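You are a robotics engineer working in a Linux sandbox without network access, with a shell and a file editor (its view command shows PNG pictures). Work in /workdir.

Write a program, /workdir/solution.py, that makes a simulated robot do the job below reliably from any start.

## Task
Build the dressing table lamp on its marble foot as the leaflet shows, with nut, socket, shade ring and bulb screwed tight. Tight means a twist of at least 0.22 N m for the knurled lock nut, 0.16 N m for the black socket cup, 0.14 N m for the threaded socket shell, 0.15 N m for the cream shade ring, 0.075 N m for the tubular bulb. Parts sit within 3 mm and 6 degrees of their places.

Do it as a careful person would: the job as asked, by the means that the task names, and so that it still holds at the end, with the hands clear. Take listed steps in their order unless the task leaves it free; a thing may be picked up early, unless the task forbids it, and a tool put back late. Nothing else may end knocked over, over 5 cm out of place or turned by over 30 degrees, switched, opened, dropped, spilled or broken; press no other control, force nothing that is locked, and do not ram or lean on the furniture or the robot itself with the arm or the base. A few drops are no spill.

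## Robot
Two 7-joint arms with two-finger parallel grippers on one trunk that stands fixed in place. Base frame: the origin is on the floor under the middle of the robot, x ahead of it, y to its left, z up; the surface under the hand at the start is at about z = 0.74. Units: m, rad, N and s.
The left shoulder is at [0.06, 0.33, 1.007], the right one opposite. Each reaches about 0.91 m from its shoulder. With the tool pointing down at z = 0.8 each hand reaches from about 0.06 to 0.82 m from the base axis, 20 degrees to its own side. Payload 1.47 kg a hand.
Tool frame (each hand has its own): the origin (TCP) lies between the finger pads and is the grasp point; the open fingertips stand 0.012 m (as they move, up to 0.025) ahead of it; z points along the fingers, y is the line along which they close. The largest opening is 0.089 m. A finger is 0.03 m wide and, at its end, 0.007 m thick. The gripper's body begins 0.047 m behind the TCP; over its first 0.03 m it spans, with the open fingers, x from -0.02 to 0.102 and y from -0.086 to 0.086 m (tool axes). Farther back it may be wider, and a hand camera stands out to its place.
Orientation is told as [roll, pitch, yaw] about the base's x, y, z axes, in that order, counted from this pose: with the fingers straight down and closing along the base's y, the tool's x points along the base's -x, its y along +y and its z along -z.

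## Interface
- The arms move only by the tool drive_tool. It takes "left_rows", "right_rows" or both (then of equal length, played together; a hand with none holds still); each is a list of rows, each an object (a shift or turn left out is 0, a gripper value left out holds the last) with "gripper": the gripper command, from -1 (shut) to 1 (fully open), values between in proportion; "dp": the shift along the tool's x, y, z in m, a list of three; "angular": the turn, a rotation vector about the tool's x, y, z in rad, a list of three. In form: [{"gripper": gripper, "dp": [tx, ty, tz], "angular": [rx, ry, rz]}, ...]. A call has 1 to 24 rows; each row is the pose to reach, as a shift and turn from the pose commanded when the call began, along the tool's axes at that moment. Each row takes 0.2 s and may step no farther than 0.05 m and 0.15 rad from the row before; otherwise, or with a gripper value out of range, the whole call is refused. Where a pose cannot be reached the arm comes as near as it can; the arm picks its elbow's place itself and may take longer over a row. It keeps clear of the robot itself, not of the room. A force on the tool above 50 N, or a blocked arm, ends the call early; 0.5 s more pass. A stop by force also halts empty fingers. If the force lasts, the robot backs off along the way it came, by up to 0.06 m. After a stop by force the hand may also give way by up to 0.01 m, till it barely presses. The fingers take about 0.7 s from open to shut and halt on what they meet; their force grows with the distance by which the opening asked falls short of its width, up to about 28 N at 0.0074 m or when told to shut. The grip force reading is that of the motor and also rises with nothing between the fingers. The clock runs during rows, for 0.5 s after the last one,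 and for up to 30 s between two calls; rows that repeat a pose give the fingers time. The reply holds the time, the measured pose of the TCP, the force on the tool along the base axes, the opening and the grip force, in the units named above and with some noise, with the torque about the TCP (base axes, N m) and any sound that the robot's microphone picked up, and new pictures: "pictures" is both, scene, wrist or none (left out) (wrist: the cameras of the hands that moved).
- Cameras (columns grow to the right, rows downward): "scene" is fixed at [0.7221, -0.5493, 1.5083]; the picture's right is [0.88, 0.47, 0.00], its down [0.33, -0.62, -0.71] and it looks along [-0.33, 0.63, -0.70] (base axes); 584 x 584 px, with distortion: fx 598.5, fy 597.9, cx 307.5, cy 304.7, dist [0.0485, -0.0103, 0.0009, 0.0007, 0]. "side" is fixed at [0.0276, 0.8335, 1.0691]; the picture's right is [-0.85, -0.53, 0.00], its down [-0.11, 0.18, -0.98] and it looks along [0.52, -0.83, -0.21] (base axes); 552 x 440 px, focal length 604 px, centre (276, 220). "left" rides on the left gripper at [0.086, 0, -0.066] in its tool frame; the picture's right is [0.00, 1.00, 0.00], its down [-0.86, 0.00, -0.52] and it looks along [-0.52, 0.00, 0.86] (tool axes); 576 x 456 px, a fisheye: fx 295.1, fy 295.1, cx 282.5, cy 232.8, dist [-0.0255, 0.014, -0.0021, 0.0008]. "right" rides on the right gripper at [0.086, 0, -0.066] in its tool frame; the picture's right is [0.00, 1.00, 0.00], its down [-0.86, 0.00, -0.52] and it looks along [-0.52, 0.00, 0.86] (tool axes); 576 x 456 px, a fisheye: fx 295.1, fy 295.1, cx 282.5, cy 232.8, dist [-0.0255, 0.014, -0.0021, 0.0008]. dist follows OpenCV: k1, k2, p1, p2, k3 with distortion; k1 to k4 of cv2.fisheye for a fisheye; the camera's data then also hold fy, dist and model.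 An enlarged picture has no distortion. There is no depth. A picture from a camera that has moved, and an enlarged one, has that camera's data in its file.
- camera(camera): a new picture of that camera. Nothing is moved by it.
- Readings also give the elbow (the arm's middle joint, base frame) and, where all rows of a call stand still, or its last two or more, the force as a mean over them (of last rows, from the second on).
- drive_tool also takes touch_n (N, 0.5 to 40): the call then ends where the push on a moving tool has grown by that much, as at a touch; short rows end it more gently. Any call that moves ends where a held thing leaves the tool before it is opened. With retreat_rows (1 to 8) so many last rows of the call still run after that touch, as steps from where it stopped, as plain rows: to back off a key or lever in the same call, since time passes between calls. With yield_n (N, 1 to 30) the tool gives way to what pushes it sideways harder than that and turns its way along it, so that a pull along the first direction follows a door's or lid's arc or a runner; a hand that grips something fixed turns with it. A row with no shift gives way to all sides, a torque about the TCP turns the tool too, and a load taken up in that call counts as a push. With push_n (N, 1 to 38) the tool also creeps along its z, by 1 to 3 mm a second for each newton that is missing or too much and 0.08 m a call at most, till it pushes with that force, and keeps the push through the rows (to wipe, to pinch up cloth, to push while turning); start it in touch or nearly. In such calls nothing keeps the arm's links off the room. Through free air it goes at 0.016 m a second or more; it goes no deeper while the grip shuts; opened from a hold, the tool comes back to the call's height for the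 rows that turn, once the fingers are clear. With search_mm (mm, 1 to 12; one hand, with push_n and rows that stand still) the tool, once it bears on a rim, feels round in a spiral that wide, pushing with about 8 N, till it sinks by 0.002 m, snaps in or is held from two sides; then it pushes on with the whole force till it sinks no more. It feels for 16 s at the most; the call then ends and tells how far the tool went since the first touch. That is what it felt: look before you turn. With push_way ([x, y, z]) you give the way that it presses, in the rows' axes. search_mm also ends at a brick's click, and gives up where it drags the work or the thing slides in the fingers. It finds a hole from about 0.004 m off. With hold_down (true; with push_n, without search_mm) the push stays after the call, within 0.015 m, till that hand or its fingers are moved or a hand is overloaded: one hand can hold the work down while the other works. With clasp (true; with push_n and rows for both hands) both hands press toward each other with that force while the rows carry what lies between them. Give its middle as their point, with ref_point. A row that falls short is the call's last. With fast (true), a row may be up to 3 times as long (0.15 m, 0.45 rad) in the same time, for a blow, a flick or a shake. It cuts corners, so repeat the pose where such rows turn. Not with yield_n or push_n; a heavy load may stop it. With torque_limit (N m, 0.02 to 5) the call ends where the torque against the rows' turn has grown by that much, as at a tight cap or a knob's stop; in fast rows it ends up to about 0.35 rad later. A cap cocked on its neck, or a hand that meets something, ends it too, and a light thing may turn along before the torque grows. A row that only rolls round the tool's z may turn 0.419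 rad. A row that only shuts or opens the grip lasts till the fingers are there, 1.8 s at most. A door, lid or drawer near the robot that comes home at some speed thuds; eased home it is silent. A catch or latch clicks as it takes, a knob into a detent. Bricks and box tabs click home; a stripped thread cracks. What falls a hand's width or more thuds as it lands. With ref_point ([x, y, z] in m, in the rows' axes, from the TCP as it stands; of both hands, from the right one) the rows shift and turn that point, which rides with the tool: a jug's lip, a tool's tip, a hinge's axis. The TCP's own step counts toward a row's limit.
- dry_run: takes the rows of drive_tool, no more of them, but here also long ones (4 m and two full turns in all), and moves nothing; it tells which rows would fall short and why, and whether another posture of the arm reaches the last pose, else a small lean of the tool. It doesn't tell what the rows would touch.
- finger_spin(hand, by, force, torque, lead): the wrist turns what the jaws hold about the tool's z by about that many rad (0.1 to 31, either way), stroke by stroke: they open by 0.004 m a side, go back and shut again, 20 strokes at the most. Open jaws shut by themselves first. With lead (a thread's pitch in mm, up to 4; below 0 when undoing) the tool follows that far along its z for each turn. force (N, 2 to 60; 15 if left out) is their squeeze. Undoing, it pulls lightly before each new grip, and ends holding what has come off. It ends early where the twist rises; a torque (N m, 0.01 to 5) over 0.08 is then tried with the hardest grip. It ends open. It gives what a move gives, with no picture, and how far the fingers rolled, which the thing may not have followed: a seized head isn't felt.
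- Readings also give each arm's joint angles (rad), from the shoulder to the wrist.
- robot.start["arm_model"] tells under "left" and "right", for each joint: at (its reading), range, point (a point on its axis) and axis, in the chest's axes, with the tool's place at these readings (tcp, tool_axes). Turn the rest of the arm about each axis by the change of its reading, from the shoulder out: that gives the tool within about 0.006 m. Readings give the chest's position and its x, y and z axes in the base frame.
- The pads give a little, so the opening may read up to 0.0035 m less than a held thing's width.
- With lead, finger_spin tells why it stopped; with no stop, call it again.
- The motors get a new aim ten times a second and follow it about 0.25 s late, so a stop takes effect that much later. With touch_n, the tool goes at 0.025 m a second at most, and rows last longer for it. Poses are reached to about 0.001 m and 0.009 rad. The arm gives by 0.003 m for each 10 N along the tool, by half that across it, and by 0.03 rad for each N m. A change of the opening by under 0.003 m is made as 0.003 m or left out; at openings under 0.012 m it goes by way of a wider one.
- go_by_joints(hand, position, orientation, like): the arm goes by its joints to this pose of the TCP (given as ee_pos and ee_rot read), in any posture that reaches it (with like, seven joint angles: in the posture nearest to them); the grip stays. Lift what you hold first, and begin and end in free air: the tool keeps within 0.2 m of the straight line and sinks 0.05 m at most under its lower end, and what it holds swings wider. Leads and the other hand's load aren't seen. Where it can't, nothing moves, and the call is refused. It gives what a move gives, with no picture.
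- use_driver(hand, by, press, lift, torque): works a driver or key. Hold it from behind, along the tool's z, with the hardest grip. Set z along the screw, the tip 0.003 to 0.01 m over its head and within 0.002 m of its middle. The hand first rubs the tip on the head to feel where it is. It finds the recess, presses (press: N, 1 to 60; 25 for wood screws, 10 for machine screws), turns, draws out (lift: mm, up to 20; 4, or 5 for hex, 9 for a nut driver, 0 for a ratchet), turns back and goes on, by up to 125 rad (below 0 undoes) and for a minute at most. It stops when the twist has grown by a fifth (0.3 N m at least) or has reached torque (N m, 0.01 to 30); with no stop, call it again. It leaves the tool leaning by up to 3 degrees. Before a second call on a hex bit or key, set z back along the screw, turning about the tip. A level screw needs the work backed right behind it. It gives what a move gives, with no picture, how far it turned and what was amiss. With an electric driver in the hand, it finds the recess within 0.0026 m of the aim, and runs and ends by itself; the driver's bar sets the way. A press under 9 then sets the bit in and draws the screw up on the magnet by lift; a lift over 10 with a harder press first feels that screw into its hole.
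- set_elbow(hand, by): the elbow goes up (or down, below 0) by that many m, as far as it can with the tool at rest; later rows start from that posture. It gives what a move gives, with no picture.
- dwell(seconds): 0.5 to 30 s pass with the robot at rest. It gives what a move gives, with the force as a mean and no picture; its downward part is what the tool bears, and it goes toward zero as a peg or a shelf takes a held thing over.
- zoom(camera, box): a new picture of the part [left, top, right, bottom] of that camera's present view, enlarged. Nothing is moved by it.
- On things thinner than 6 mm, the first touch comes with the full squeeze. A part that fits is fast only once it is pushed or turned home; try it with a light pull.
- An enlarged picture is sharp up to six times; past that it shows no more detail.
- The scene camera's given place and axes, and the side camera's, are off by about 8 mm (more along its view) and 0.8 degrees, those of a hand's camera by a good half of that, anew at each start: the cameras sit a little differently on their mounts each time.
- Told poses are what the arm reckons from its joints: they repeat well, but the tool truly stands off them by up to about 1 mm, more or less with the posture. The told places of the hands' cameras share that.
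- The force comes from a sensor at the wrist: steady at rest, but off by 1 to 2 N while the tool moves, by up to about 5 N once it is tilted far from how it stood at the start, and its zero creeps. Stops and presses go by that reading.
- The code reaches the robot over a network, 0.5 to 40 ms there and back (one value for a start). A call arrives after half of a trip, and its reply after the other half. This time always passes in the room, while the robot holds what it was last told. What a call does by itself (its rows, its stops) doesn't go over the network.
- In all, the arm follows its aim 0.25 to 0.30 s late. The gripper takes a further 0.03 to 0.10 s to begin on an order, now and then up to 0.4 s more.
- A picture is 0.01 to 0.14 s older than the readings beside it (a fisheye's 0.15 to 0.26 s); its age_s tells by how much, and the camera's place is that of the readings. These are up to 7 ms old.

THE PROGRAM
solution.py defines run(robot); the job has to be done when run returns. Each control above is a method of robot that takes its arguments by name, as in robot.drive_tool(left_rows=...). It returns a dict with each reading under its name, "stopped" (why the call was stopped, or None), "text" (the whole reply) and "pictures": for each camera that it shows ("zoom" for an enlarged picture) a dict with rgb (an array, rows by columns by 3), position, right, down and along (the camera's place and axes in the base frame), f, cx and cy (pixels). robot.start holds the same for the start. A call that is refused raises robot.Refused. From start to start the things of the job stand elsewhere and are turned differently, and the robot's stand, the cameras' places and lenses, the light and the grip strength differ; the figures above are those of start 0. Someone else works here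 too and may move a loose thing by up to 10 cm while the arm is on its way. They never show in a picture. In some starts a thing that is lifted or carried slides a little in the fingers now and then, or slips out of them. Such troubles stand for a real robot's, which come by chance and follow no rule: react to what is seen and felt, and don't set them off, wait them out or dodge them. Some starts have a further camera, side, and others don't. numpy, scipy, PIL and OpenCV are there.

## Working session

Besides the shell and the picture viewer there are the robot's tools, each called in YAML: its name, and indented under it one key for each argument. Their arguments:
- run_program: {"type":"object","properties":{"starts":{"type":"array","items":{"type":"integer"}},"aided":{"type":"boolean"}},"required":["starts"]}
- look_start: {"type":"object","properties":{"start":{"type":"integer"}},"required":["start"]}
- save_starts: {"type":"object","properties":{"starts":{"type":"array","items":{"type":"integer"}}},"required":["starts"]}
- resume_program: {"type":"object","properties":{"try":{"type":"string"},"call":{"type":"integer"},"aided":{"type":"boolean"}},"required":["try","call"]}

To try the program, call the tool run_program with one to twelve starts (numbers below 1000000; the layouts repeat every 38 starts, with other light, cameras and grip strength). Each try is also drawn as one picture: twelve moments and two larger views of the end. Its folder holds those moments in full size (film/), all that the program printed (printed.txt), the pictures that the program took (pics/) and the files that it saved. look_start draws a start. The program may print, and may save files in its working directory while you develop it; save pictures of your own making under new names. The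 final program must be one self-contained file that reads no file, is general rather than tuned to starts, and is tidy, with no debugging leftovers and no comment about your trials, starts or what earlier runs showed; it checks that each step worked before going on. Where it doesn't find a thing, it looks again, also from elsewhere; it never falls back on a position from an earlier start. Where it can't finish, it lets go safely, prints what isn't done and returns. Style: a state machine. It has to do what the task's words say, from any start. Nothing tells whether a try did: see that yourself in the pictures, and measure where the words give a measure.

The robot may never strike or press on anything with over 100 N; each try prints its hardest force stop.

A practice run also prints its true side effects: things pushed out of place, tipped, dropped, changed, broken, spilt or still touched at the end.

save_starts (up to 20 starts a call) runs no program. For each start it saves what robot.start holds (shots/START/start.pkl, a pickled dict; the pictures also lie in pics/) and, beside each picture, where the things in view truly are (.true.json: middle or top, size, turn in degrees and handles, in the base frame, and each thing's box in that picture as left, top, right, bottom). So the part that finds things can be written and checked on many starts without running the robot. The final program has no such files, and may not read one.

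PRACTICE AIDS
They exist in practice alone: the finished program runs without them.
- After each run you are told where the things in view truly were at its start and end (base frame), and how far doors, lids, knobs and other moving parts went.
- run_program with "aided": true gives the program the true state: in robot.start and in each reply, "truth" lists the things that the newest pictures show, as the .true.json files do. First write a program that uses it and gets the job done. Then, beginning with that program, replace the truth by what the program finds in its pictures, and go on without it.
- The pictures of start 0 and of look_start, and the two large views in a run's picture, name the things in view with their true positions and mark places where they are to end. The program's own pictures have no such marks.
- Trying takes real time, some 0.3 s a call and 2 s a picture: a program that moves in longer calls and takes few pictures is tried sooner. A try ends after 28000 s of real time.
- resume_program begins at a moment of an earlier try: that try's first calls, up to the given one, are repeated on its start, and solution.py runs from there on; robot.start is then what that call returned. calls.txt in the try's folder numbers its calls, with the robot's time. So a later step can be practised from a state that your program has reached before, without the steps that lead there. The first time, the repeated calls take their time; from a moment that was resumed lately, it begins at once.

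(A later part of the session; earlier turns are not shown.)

```bash
cd /workdir; wc -l src/*.py dev/*.py
```

```text
   153 src/a_base.py
   383 src/b_parts.py
    99 src/c_sight.py
   154 src/c_tell.py
   342 src/d_arm.py
   185 src/e_bench.py
   281 src/f_plans.py
    94 src/g_look.py
   438 src/h_job.py
    36 dev/S.py
     4 dev/build.py
    20 dev/cam.py
    45 dev/collect1.py
    17 dev/collect2.py
    59 dev/collect3.py
    27 dev/devlog.py
     6 dev/ed.py
    31 dev/fake.py
    34 dev/faults.py
    13 dev/mont.py
    77 dev/mot.py
    28 dev/probe1.py
    22 dev/probe2.py
    10 dev/rec.py
    18 dev/replay.py
    18 dev/stats.py
    40 dev/sv.py
     9 dev/t1.py
    10 dev/t10.py
    14 dev/t11.py
    27 dev/t12.py
    20 dev/t13.py
    19 dev/t14.py
    27 dev/t15.py
     5 dev/t16.py
    12 dev/t17.py
    26 dev/t18.py
     9 dev/t19.py
     8 dev/t2.py
    64 dev/t20.py
     8 dev/t21.py
    11 dev/t22.py
    18 dev/t23.py
    10 dev/t24.py
    10 dev/t25.py
    23 dev/t26.py
    14 dev/t27.py
    10 dev/t3.py
     3 dev/t30.py
    13 dev/t31.py
     9 dev/t32.py
    17 dev/t33.py
     3 dev/t34.py
    26 dev/t35.py
    10 dev/t36.py
    13 dev/t4.py
    30 dev/t40.py
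    46 dev/t41.py
    18 dev/t42.py
     7 dev/t43.py
    15 dev/t44.py
    16 dev/t45.py
    11 dev/t5.py
     7 dev/t6.py
    17 dev/t7.py
    17 dev/t8.py
    10 dev/t9.py
    59 dev/trace.py
    18 dev/twist.py
  3353 total
```

```bash
cd /workdir; cat src/a_base.py src/b_parts.py
```

```text
"""Builds the dressing table lamp with two arms and their hand cameras."""
from copy import copy
from dataclasses import dataclass, field, replace
from enum import Enum, auto
from functools import cached_property, lru_cache
from itertools import islice, product

import cv2
import numpy as np
from scipy import ndimage
from scipy.spatial.transform import Rotation

UP = np.array([0.0, 0.0, 1.0])
TOOL_DOWN = np.diag([-1.0, 1.0, -1.0])
FULL_GAP = 0.089
TABLE_Z = 0.74
MAT_Z = TABLE_Z + 0.009
FOOT_Z = MAT_Z + 0.026


class Trouble(Exception):
    """A step did not work out and may be tried again."""


class Refusal(Trouble):
    """The robot refused a call, and nothing has moved."""


# ---------------------------------------------------------------- geometry

def unit(v):
    v = np.asarray(v, float)
    return v / np.maximum(np.linalg.norm(v, axis=-1, keepdims=True), 1e-12)


def turn(rotvec):
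    return cv2.Rodrigues(np.asarray(rotvec, float))[0]


def turn_between(a, b):
    """Rotation vector that takes the frame a to the frame b, in a's axes."""
    return Rotation.from_matrix(a.T @ b).as_rotvec()


def wrap(angle, period=2 * np.pi):
    return (angle + period / 2) % period - period / 2


def heading(yaw):
    return np.array([np.cos(yaw), np.sin(yaw), 0.0])


def frame_about(axis, towards=(1.0, 0.0, 0.0)):
    """A frame with z along axis and x as near to towards as it can be."""
    x = np.asarray(towards, float) - np.dot(towards, axis) * axis
    if np.linalg.norm(x) < 1e-6:
        x = np.cross(axis, (0.3, 0.9, 0.1))
    x = unit(x)
    return np.stack([x, np.cross(axis, x), axis], axis=1)


def tool_frame(yaw, lean=0.0, roll=0.0):
    """Tool axes: a positive lean lowers the camera's side, a roll tilts the closing line."""
    return turn(UP * yaw) @ turn((0, -lean, 0)) @ turn((roll, 0, 0)) @ TOOL_DOWN


def attitude_of(R):
    """The yaw, lean and roll of tool axes."""
    return np.array([np.arctan2(-R[1, 0], -R[0, 0]), -np.arcsin(np.clip(R[2, 0], -1, 1)),
                     np.arctan2(R[2, 1], -R[2, 2])])


def tip_reach(gap):
    """How far the fingertips stand ahead of the TCP: they swing on a linkage."""
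    return np.sqrt(0.055 ** 2 - (gap / 2 - 0.009) ** 2) - 0.0295


@dataclass
class Pose:
    """A tool pose. The yaw is not wrapped, so it also tells how the wrist is wound."""
    p: np.ndarray
    yaw: float
    lean: float = 0.0
    roll: float = 0.0

    @property
    def attitude(self):
        return np.array([self.yaw, self.lean, self.roll])

    @property
    def R(self):
        return tool_frame(*self.attitude)

    def shifted(self, by):
        return replace(self, p=self.p + by)

    def at_height(self, z):
        return self.shifted(UP * (z - self.p[2]))

    def backed(self, by):
        return self.shifted(-by * self.R[:, 2])

    def towards(self, other, s):
        return Pose(self.p + s * (other.p - self.p),
                    *self.attitude + s * (other.attitude - self.attitude))


class View:
    """A picture with its camera; error is the mount's shift and turn in the camera's axes."""

    def __init__(self, picture, error, hand=None, cast=0.0):
        self.rgb = picture.get("rgb")
        self.cast = cast
        self.blockers = [hand] if hand else []
        self.told_p = np.asarray(picture["position"], float)
        axes = np.stack([picture["right"], picture["down"], picture["along"]], axis=1)
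        self.told_R = Rotation.from_matrix(axes).as_matrix()
        self.f = np.array([picture["f"], picture.get("fy", picture["f"])], float)
        self.c = np.array([picture["cx"], picture["cy"]], float)
        self.fisheye = picture["dist"] if picture.get("model") == "fisheye" else None
        self.correct(error)

    def correct(self, error):
        self.p = self.told_p + self.told_R @ error[:3]
        self.R = self.told_R @ turn(error[3:])

    @cached_property
    def tones(self):
        """Smoothed logarithmic colours, so that edges count alike in light and shade."""
        return cv2.GaussianBlur(np.log(self.rgb.astype(np.float32) + 25), (0, 0), 0.9)

    def project(self, points):
        d = (np.asarray(points) - self.p) @ self.R
        if self.fisheye is None:
            return d[..., :2] / np.maximum(d[..., 2:], 1e-6) * self.f + self.c
        r = np.linalg.norm(d[..., :2], axis=-1, keepdims=True) + 1e-12
        a = np.arctan2(r, d[..., 2:])
        bent = a * np.polyval(np.r_[self.fisheye[::-1], 1.0], a * a)
        return d[..., :2] / r * bent * self.f + self.c

    def contains(self, pixels, margin=0):
        size = np.array(self.rgb.shape[1::-1]) - 1
        inside = np.all((pixels >= margin) & (pixels <= size - margin), axis=-1)
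        if self.fisheye is not None:
            inside &= np.linalg.norm(pixels - self.c, axis=-1) < self.f[0]
        return inside

    def shows(self, points, others=()):
        """Which points are in the picture, and behind neither the hand nor the other things."""
        shown = self.contains(self.project(points), 3)
        for blocker in [*self.blockers, *others]:
            shown[shown] = ~blocker.blocks(points[shown], self.p)
        return shown


# ---------------------------------------------------------------- shapes of the things

class Shape:
    """A turned shape: an outline of (radius, height) in mm, anticlockwise, and maybe a square.

    The grip is (width, low, high) in mm: the band that the fingers may close on.
    The square lists (half width, height) in mm, upwards along a peg, or once for a socket's mouth.
    The shape's own frame has its origin on the axis at half its height.
    Let go at a slant of up to settles (rad), it drops onto its base by itself.
    """

    CELL = 0.0004

    def __init__(self, name, colour, outline, grip=(0, 0, 0), square=None, symmetric=False):
        self.name, self.colour, self.symmetric = name, colour, symmetric
        self.outline = np.array(outline, float) / 1000
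        self.radius, self.height = self.outline.max(axis=0)
        self.outline[:, 1] -= self.height / 2
        self.square = square and np.array(square) / 1000 - [0, self.height / 2]
        self.kind, self.regripped = self, None
        self._set_grip(grip, 0.55 if self.height < self.radius else 0.0)
        self.size = np.hypot(self.radius, self.height / 2)
        run = np.roll(self.outline, -1, axis=0) - self.outline
        self.normals = unit(run[:, ::-1] * [1, -1])
        self.sharp = np.sum(self.normals * np.roll(self.normals, 1, axis=0), axis=1) < 0.82
        self.solid = self._raster()
        around = np.linspace(0, 2 * np.pi, 36, endpoint=False)
        rings = [self._at(r, z, around) for r, z in self.outline]
        self.pieces = [np.vstack(pair) for pair in zip(rings, rings[1:] + rings[:1])]
        counts = np.maximum(np.abs(run[:, 0]) / 0.0035, run[:, 1] / 0.008).astype(int)
        rings += [self._at(*(start + share * way), around)
                  for start, way, count in zip(self.outline, run, counts)
                  for share in np.linspace(0, 1, count)[1:-1]]
        if self.square is not None:
            corners = np.pi / 4 + np.arange(4) * np.pi / 2
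            self.corners = [self._at(half * np.sqrt(2), z, corners) for half, z in self.square]
            self.pieces.append(np.vstack(self.corners))
            rings += self.corners
        self.points = np.vstack(rings)

    def _set_grip(self, grip, settles):
        self.width, self.band = grip[0] / 1000, np.array(grip[1:]) / 1000 - self.height / 2
        self.settles = settles

    def add_grip(self, grip, settles=0.0):
        """Gives it a twin with another band, by which to take it when it lies upside down."""
        self.regripped = copy(self)
        self.regripped._set_grip(grip, settles)

    @staticmethod
    def _at(r, z, angle):
        return np.stack(np.broadcast_arrays(r * np.cos(angle), r * np.sin(angle), z), axis=-1)

    def _raster(self):
        solid = np.zeros((int(self.height / self.CELL) + 5, int(self.radius / self.CELL) + 5),
                         np.uint8)
        cells = (self.outline + [0, self.height / 2]) / self.CELL + [0, 2]
        cv2.fillPoly(solid, [np.round(cells * 8).astype(np.int32)], 1, shift=3)
        return cv2.erode(solid, np.ones((3, 3), np.uint8)) > 0

    def blocks(self, points, eye):
        """Which points it hides from the eye."""
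        way = unit(eye - points)
        hidden = np.linalg.norm(np.cross(points, way), axis=1) < self.size
        points, way = points[hidden], way[hidden]
        start = np.maximum(-np.sum(points * way, axis=1, keepdims=True) - self.size, 0.0008)
        steps = start + np.arange(0, 2 * self.size, 0.0007)
        walk = points[:, None] + steps[..., None] * way[:, None]
        rows = np.round((walk[..., 2] + self.height / 2) / self.CELL + 2).astype(int)
        columns = np.round(np.hypot(walk[..., 0], walk[..., 1]) / self.CELL).astype(int)
        hidden[hidden] = self.solid[np.clip(rows, 0, len(self.solid) - 1),
                                    np.minimum(columns, self.solid.shape[1] - 1)].any(axis=1)
        return hidden

    def _square_edges(self, eye):
        """The ends of the square's edges that face the eye, and whether they are on an outline."""
        first = self.corners[0]
        if len(self.corners) == 1:
            yield from ((first[i - 1], first[i], True) for i in range(4))
        below = [eye[2] < first[0, 2]] * 4
        for low, high in zip(self.corners, self.corners[1:]):
            flanks = [np.cross(low[i] - low[i - 1], high[i] - low[i]) @ (eye - low[i]) > 0
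                      for i in range(4)]
            for i in range(4):
                if flanks[i] or below[i]:
                    yield low[i - 1], low[i], flanks[i] != below[i]
                if flanks[i] or flanks[(i + 1) % 4]:
                    yield low[i], high[i], flanks[i] != flanks[(i + 1) % 4]
            below = flanks

    def edges(self, eye, spacing):
        """Points on the edges seen from eye: places, directions, and which lie on an outline."""
        places, directions, outer = [], [], []

        def line(a, b, is_outer):
            n = int(np.linalg.norm(b - a) / spacing + 0.5)
            places.append(a + (np.arange(n)[:, None] + 0.5) / max(n, 1) * (b - a))
            directions.append(np.tile(unit(b - a), (n, 1)))
            outer.append(np.full(n, is_outer))

        far, side = np.hypot(eye[0], eye[1]) + 1e-9, np.arctan2(eye[1], eye[0])
        for i, (r, z) in enumerate(self.outline):
            (nr, nz), end = self.normals[i], self.outline[(i + 1) % len(self.outline)]
            grazing = (nr * r - nz * (eye[2] - z)) / (nr * far) if abs(nr) > 1e-6 else 2.0
            if abs(grazing) < 1 and nr > 0:
                for angle in side + np.arccos(grazing) * np.array([1, -1]):
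                    line(self._at(r, z, angle), self._at(*end, angle), True)
            angle = side + np.linspace(0, 2 * np.pi, int(2 * np.pi * r / spacing), endpoint=False)
            facing = [n[0] * (far * np.cos(angle - side) - r) + n[1] * (eye[2] - z) > 0
                      for n in self.normals[[i - 1, i]]]
            rim = facing[0] != facing[1]
            keep = rim | (facing[0] & self.sharp[i])
            places.append(self._at(r, z, angle[keep]))
            directions.append(self._at(1, 0, angle[keep] + np.pi / 2))
            outer.append(rim[keep])
        if self.square is not None:
            for a, b, is_outer in self._square_edges(eye):
                line(a, b, is_outer)
        places, directions, outer = map(np.concatenate, (places, directions, outer))
        seen = ~self.blocks(places, eye)
        return places[seen], directions[seen], outer[seen]


def bored(wall, bore):
    """An outline made of an outer wall, from bottom to top, and a countersunk bore."""
    top = wall[-1][1]
    return [(bore + 0.9, 0), *wall, (bore + 0.9, top), (bore, top - 0.9), (bore, 0.9)]


def tube(bore, radius, height):
    return [(bore, 0), (radius, 0), (radius, height), (bore, height)]


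def barrel(radius, height):
    rise = np.arcsin(height / 2 / radius) * np.linspace(-1, 1, 9)
    return [(radius * np.cos(a), height / 2 + radius * np.sin(a)) for a in rise]


def bevelled(radius, height, bevel):
    return [(radius - bevel, 0), (radius, bevel), (radius, height - bevel), (radius - bevel, height)]


FOOT = Shape("marble foot", "white", [(0, 0), (70, 0), (70, 23), (67, 26), (5, 26), (5, 151.5),
                                      (3.7, 153), (0, 153)])
ROD_END = Shape("rod's end", "steel", [(0, 0), (5, 0), (5, 20.5), (3.7, 22), (0, 22)])
PLINTH = Shape("brass plinth", "brass", bored([(21, 0), (21, 8), (12, 12)], 5.4), (42, 0, 8))
BALL = Shape("teal ball", "teal", bored(barrel(26, 36), 5.4), (51, 16, 20), symmetric=True)
SPACER = Shape("brass spacer", "brass", bored(bevelled(12.5, 10, 0.9), 5.4), (25, 1, 9),
               symmetric=True)
DRUM = Shape("walnut drum", "walnut", bored(bevelled(22, 18, 2), 5.4), (44, 2, 16), symmetric=True)
BEAD = Shape("pink bead", "pink", bored(barrel(18, 22), 5.4), (35.5, 9, 13), symmetric=True)
NUT = Shape("lock nut", "steel", tube(5.5, 13.4, 10), (28, 0, 10), symmetric=True)
CUP = Shape("socket cup", "black", [(5.9, 0), (12, 0), (12, 8), (16, 8), (16, 18), (12, 18),
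                                    (12, 24), (0, 24), (0, 10), (5.2, 10)],
            (32, 8, 18), square=[(6.4, 24)])
CORE = Shape("porcelain core", "white", [(0, 13), (10.5, 13), (10.5, 39.2), (9.7, 40), (7.1, 40),
                                         (6.4, 39.3), (6.4, 25), (0, 25)],
             (21, 15, 39), square=[(4.7, 0), (6.1, 1.5), (6.1, 13)])
SHELL = Shape("socket shell", "black", [(12.7, 0), (16, 0), (16, 10), (13.4, 10), (13.4, 35),
                                        (12.4, 36), (8.6, 36), (7.8, 35.2), (7.8, 33), (11.3, 33),
                                        (11.3, 6), (12.7, 6)], (26.4, 12, 36))
DISH = Shape("gallery dish", "brass", [(14.4, 0), (28, 0), (28, 10), (25.8, 10), (25.8, 3),
                                       (14.4, 3)], (56, 0, 10))
RING = Shape("shade ring", "white", bored(bevelled(19.8, 19, 0.8), 14.1), (39.5, 0, 19),
             symmetric=True)
BULB = Shape("bulb", "pearl", [(0, 0), (4.3, 0), (5.6, 2.2), (5.6, 20), (11, 29.3), (11, 58.6),
                               (10, 62.5), (7.5, 65.6), (4, 67.5), (0, 68)], (22, 33, 58))
CHIMNEY = Shape("glass chimney", "amber", tube(21.8, 24, 85), (48, 48, 76), symmetric=True)
CROWN = Shape("brass crown", "brass", [(0, 0), (19.2, 0), (20.4, 1.2), (20.4, 7), (25, 7),
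                                       (25, 9.5), (7, 13), (7, 25), (4, 28), (0, 28)], (14, 14, 25))
SHELL.add_grip((32, 0, 10))
CROWN.add_grip((50, 7, 9.5), settles=1.2)
WIDE_STAND = Shape("wide stand", "beech", tube(9, 16.1, 11), symmetric=True)
SLIM_STAND = Shape("slim stand", "beech", tube(6.5, 13, 15), symmetric=True)


@dataclass(frozen=True)
class Thread:
    """A thread's lead in m, the turns that it takes, and the twist to tighten it with in N m."""
    lead: float
    turns: float
    torque: float


@dataclass(frozen=True, eq=False)
class Step:
    """A step of the leaflet, in m.

    The part goes onto the shape that centres it, till its underside is at seat above the mat.
    The fingertips stay at least tips above its underside. It may be set off centre by play.
    """
    shape: Shape
    onto: Shape
    seat: float
    tips: float
    thread: Thread = None
    play: float = 0.0

    @property
    def home(self):
        """The height of the part's middle in the finished lamp."""
        return MAT_Z + self.seat + self.shape.height / 2

    @property
    def rest(self):
        """The height of the part's middle once it is put on, before any screwing."""
        return self.home + (self.thread.lead * self.thread.turns if self.thread else 0)


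LEAFLET = [Step(PLINTH, ROD_END, 0.026, 0.001),
           Step(BALL, ROD_END, 0.038, 0.006),
           Step(SPACER, ROD_END, 0.074, 0.001),
           Step(DRUM, ROD_END, 0.084, 0.004),
           Step(SPACER, ROD_END, 0.102, 0.001),
           Step(BEAD, ROD_END, 0.112, 0.003),
           Step(NUT, ROD_END, 0.134, 0.001, Thread(0.001, 6, 0.27)),
           Step(CUP, ROD_END, 0.145, 0.008, Thread(0.001, 3, 0.2)),
           Step(CORE, CUP, 0.156, 0.015),
           Step(SHELL, CORE, 0.164, 0.012, Thread(0.0015, 3, 0.175)),
           Step(DISH, SHELL, 0.174, 0.001),
           Step(RING, SHELL, 0.177, 0.01, Thread(0.002, 3, 0.185)),
           Step(BULB, RING, 0.181, 0.034, Thread(0.0025, 2, 0.095)),
           Step(CHIMNEY, DISH, 0.177, 0.05, play=0.0008),
           Step(CROWN, CHIMNEY, 0.255, 0.0145, play=0.0008)]
STANDS = [WIDE_STAND, SLIM_STAND]


@dataclass(eq=False)
class Thing:
    """A shape at a place: p is its middle, R its axes, match how well the pictures bear it out."""
    shape: Shape
    p: np.ndarray
    R: np.ndarray = field(default_factory=lambda: np.eye(3))
    match: float = 0.0

    @property
    def axis(self):
        """Its upward axis; either end may count as the top of a symmetric thing."""
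        return self.R[:, 2] * (-1 if self.shape.symmetric and self.R[2, 2] < 0 else 1)

    @property
    def tilt(self):
        return np.arccos(np.clip(self.axis[2], -1, 1))

    @property
    def is_flat(self):
        """Whether it stands level on one of its ends."""
        return abs(self.R[2, 2]) > 0.997

    @property
    def points(self):
        return self.p + self.shape.points @ self.R.T

    @property
    def pieces(self):
        """Sets of points whose convex hulls make it up."""
        return [self.p + piece @ self.R.T for piece in self.shape.pieces]

    def overlaps(self, other):
        return np.linalg.norm((self.p - other.p)[:2]) < max(self.shape.radius, other.shape.radius)

    def carried(self, tool):
        """Where it is in the room, if it is given in the frame of a tool at that pose."""
        return Thing(self.shape, tool.p + tool.R @ self.p, tool.R @ self.R, self.match)

    def seen_from(self, tool):
        return Thing(self.shape, (self.p - tool.p) @ tool.R, tool.R.T @ self.R, self.match)

    def moved(self, shift=0.0, rotvec=(0, 0, 0)):
        return Thing(self.shape, self.p + shift, turn(rotvec) @ self.R, self.match)

    def aligned(self, axis):
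        """Turned by the least angle till its own z runs along the axis."""
        return Thing(self.shape, self.p, frame_about(axis, self.R[:, 0]), self.match)

    def edges(self, view, spacing):
        places, directions, outer = self.shape.edges((view.p - self.p) @ self.R, spacing)
        return self.p + places @ self.R.T, directions @ self.R.T, outer

    def blocks(self, points, eye):
        return self.shape.blocks((points - self.p) @ self.R, (eye - self.p) @ self.R)

    def cover(self, view):
        """The pixels that it covers, holes included."""
        mask = np.zeros(view.rgb.shape[:2], np.uint8)
        for piece in self.pieces:
            pixels = np.clip(view.project(piece), -4000, 4000)
            cv2.fillConvexPoly(mask, cv2.convexHull(np.round(pixels).astype(np.int32)), 1)
        return mask > 0


# ---------------------------------------------------------------- fitting shapes to edges

class EdgeTrace:
    """What a picture shows across each edge of a thing, within reach (m) to either side."""

    def __init__(self, thing, view, reach, others=()):
        places, directions, outer = thing.edges(view, max(0.0012, thing.shape.size / 22))
        pixels = view.project(places)
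        keep = view.shows(places, others)
        self.share_seen = keep.mean()
        self.places, pixels = places[keep], pixels[keep]
        along = view.project(self.places + 1e-4 * directions[keep]) - pixels
        self.scale = view.f[0] / np.linalg.norm(thing.p - view.p)
        self.weight = (np.where(outer[keep], 1.0, 0.5)
                       * np.minimum(np.linalg.norm(along, axis=1) / (0.5e-4 * self.scale), 1.0))
        along = unit(along)
        normal = along[:, ::-1] * [1, -1]
        self.slope = np.stack([np.sum((view.project(self.places + 1e-4 * e) - pixels) * normal, 1)
                               for e in np.eye(3)], axis=1) / (1e-4 * self.scale)
        grain = max(0.7, 0.00012 * self.scale)
        steps = grain * np.arange(-int(reach * self.scale / grain) - 3,
                                  int(reach * self.scale / grain) + 4)
        self.offsets = steps[2:-2] / self.scale
        self.strength = np.zeros((len(pixels), len(self.offsets)))
        self.peaks = np.zeros_like(self.strength) + self.offsets
        if len(pixels):
            self._read(view, pixels[:, None] + steps[:, None] * normal[:, None],
                       2 * grain * along[:, None])

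    def _read(self, view, grid, along):
        left, middle, right = (
            cv2.remap(view.tones, (grid + k * along).astype(np.float32), None, cv2.INTER_LINEAR,
                      borderMode=cv2.BORDER_REPLICATE) for k in (-1, 0, 1))
        tones = (left + middle + right) / 3
        step = np.linalg.norm(tones[:, 2:] - tones[:, :-2], axis=2)
        skew = np.linalg.norm(right - left, axis=2)[:, 2:-2] / 2
        before, at, after = step[:, :-2], step[:, 1:-1], step[:, 2:]
        crest = (at >= before) & (at > after)
        self.strength = crest * at ** 2 / (at ** 2 + 0.05 ** 2 + 2 * skew ** 2)
        bend = np.minimum(before - 2 * at + after, -1e-6)
        self.peaks += crest * (before - after) / (2 * bend) * (self.offsets[1] - self.offsets[0])

    def pull(self, moved, width):
        """For each edge point, where the picture's edge lies, and how much that counts."""
        near = self.strength ** 2 * np.exp(-0.5 * ((self.peaks - moved[:, None]) / width) ** 2)
        total = near.sum(axis=1) + 1e-9
        return (near * self.peaks).sum(axis=1) / total, self.weight * total / (total + 0.3)

    def match(self, width=0.0005):
        if not len(self.weight):
            return 0.0
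        near = self.strength * np.exp(-0.5 * (self.peaks / width) ** 2)
        return float(np.average(near.max(axis=1), weights=self.weight + 1e-9)
                     * min(1.0, self.share_seen / 0.4))


def fit(thing, views, reach=0.004, slack=(0.02,) * 3 + (0.5,) * 3, axes=np.eye(3), others=(),
        mount_error=None):
    """Moves the thing till its edges lie on those in the views.

    slack tells how far it may well shift along and turn about the given axes.
    With mount_error, that array is fitted too, and the views are corrected by it.
    """
    spread = np.r_[slack, [] if mount_error is None else [0.01] * 3 + [0.02] * 3]
    stiffness, gone = (0.0008 / spread) ** 2, np.zeros(len(spread))
    widths = [w for w in (0.004, 0.002, 0.001) if w < reach] + [0.0005, 0.0003]
    for width in widths:
        traces = [EdgeTrace(thing, view, 3 * width, others) for view in views]
        slopes = []
        for trace, view in zip(traces, views):
            columns = [trace.slope @ axes, np.cross(trace.places - thing.p, trace.slope) @ axes]
            if mount_error is not None:
                columns += [-trace.slope @ view.R,
                            -np.cross(trace.places - view.p, trace.slope) @ view.R]
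            slopes.append(np.hstack(columns))
        jac, x = np.vstack(slopes), np.zeros(len(spread))
        for _ in range(8):
            pulls = [trace.pull(slope @ x, width) for trace, slope in zip(traces, slopes)]
            goal, weight = (np.concatenate(column) for column in zip(*pulls))
            hold = stiffness * (width / 0.0005)
            x = np.linalg.solve(jac.T @ (weight[:, None] * jac) + np.diag(hold),
                                jac.T @ (weight * goal) - hold * gone)
        gone += x
        thing = thing.moved(axes @ x[:3], axes @ x[3:6])
        if mount_error is not None:
            mount_error += x[6:]
            for view in views:
                view.correct(mount_error)
    thing.match = np.mean([EdgeTrace(thing, view, 0.0015, others).match() for view in views])
    return thing
```

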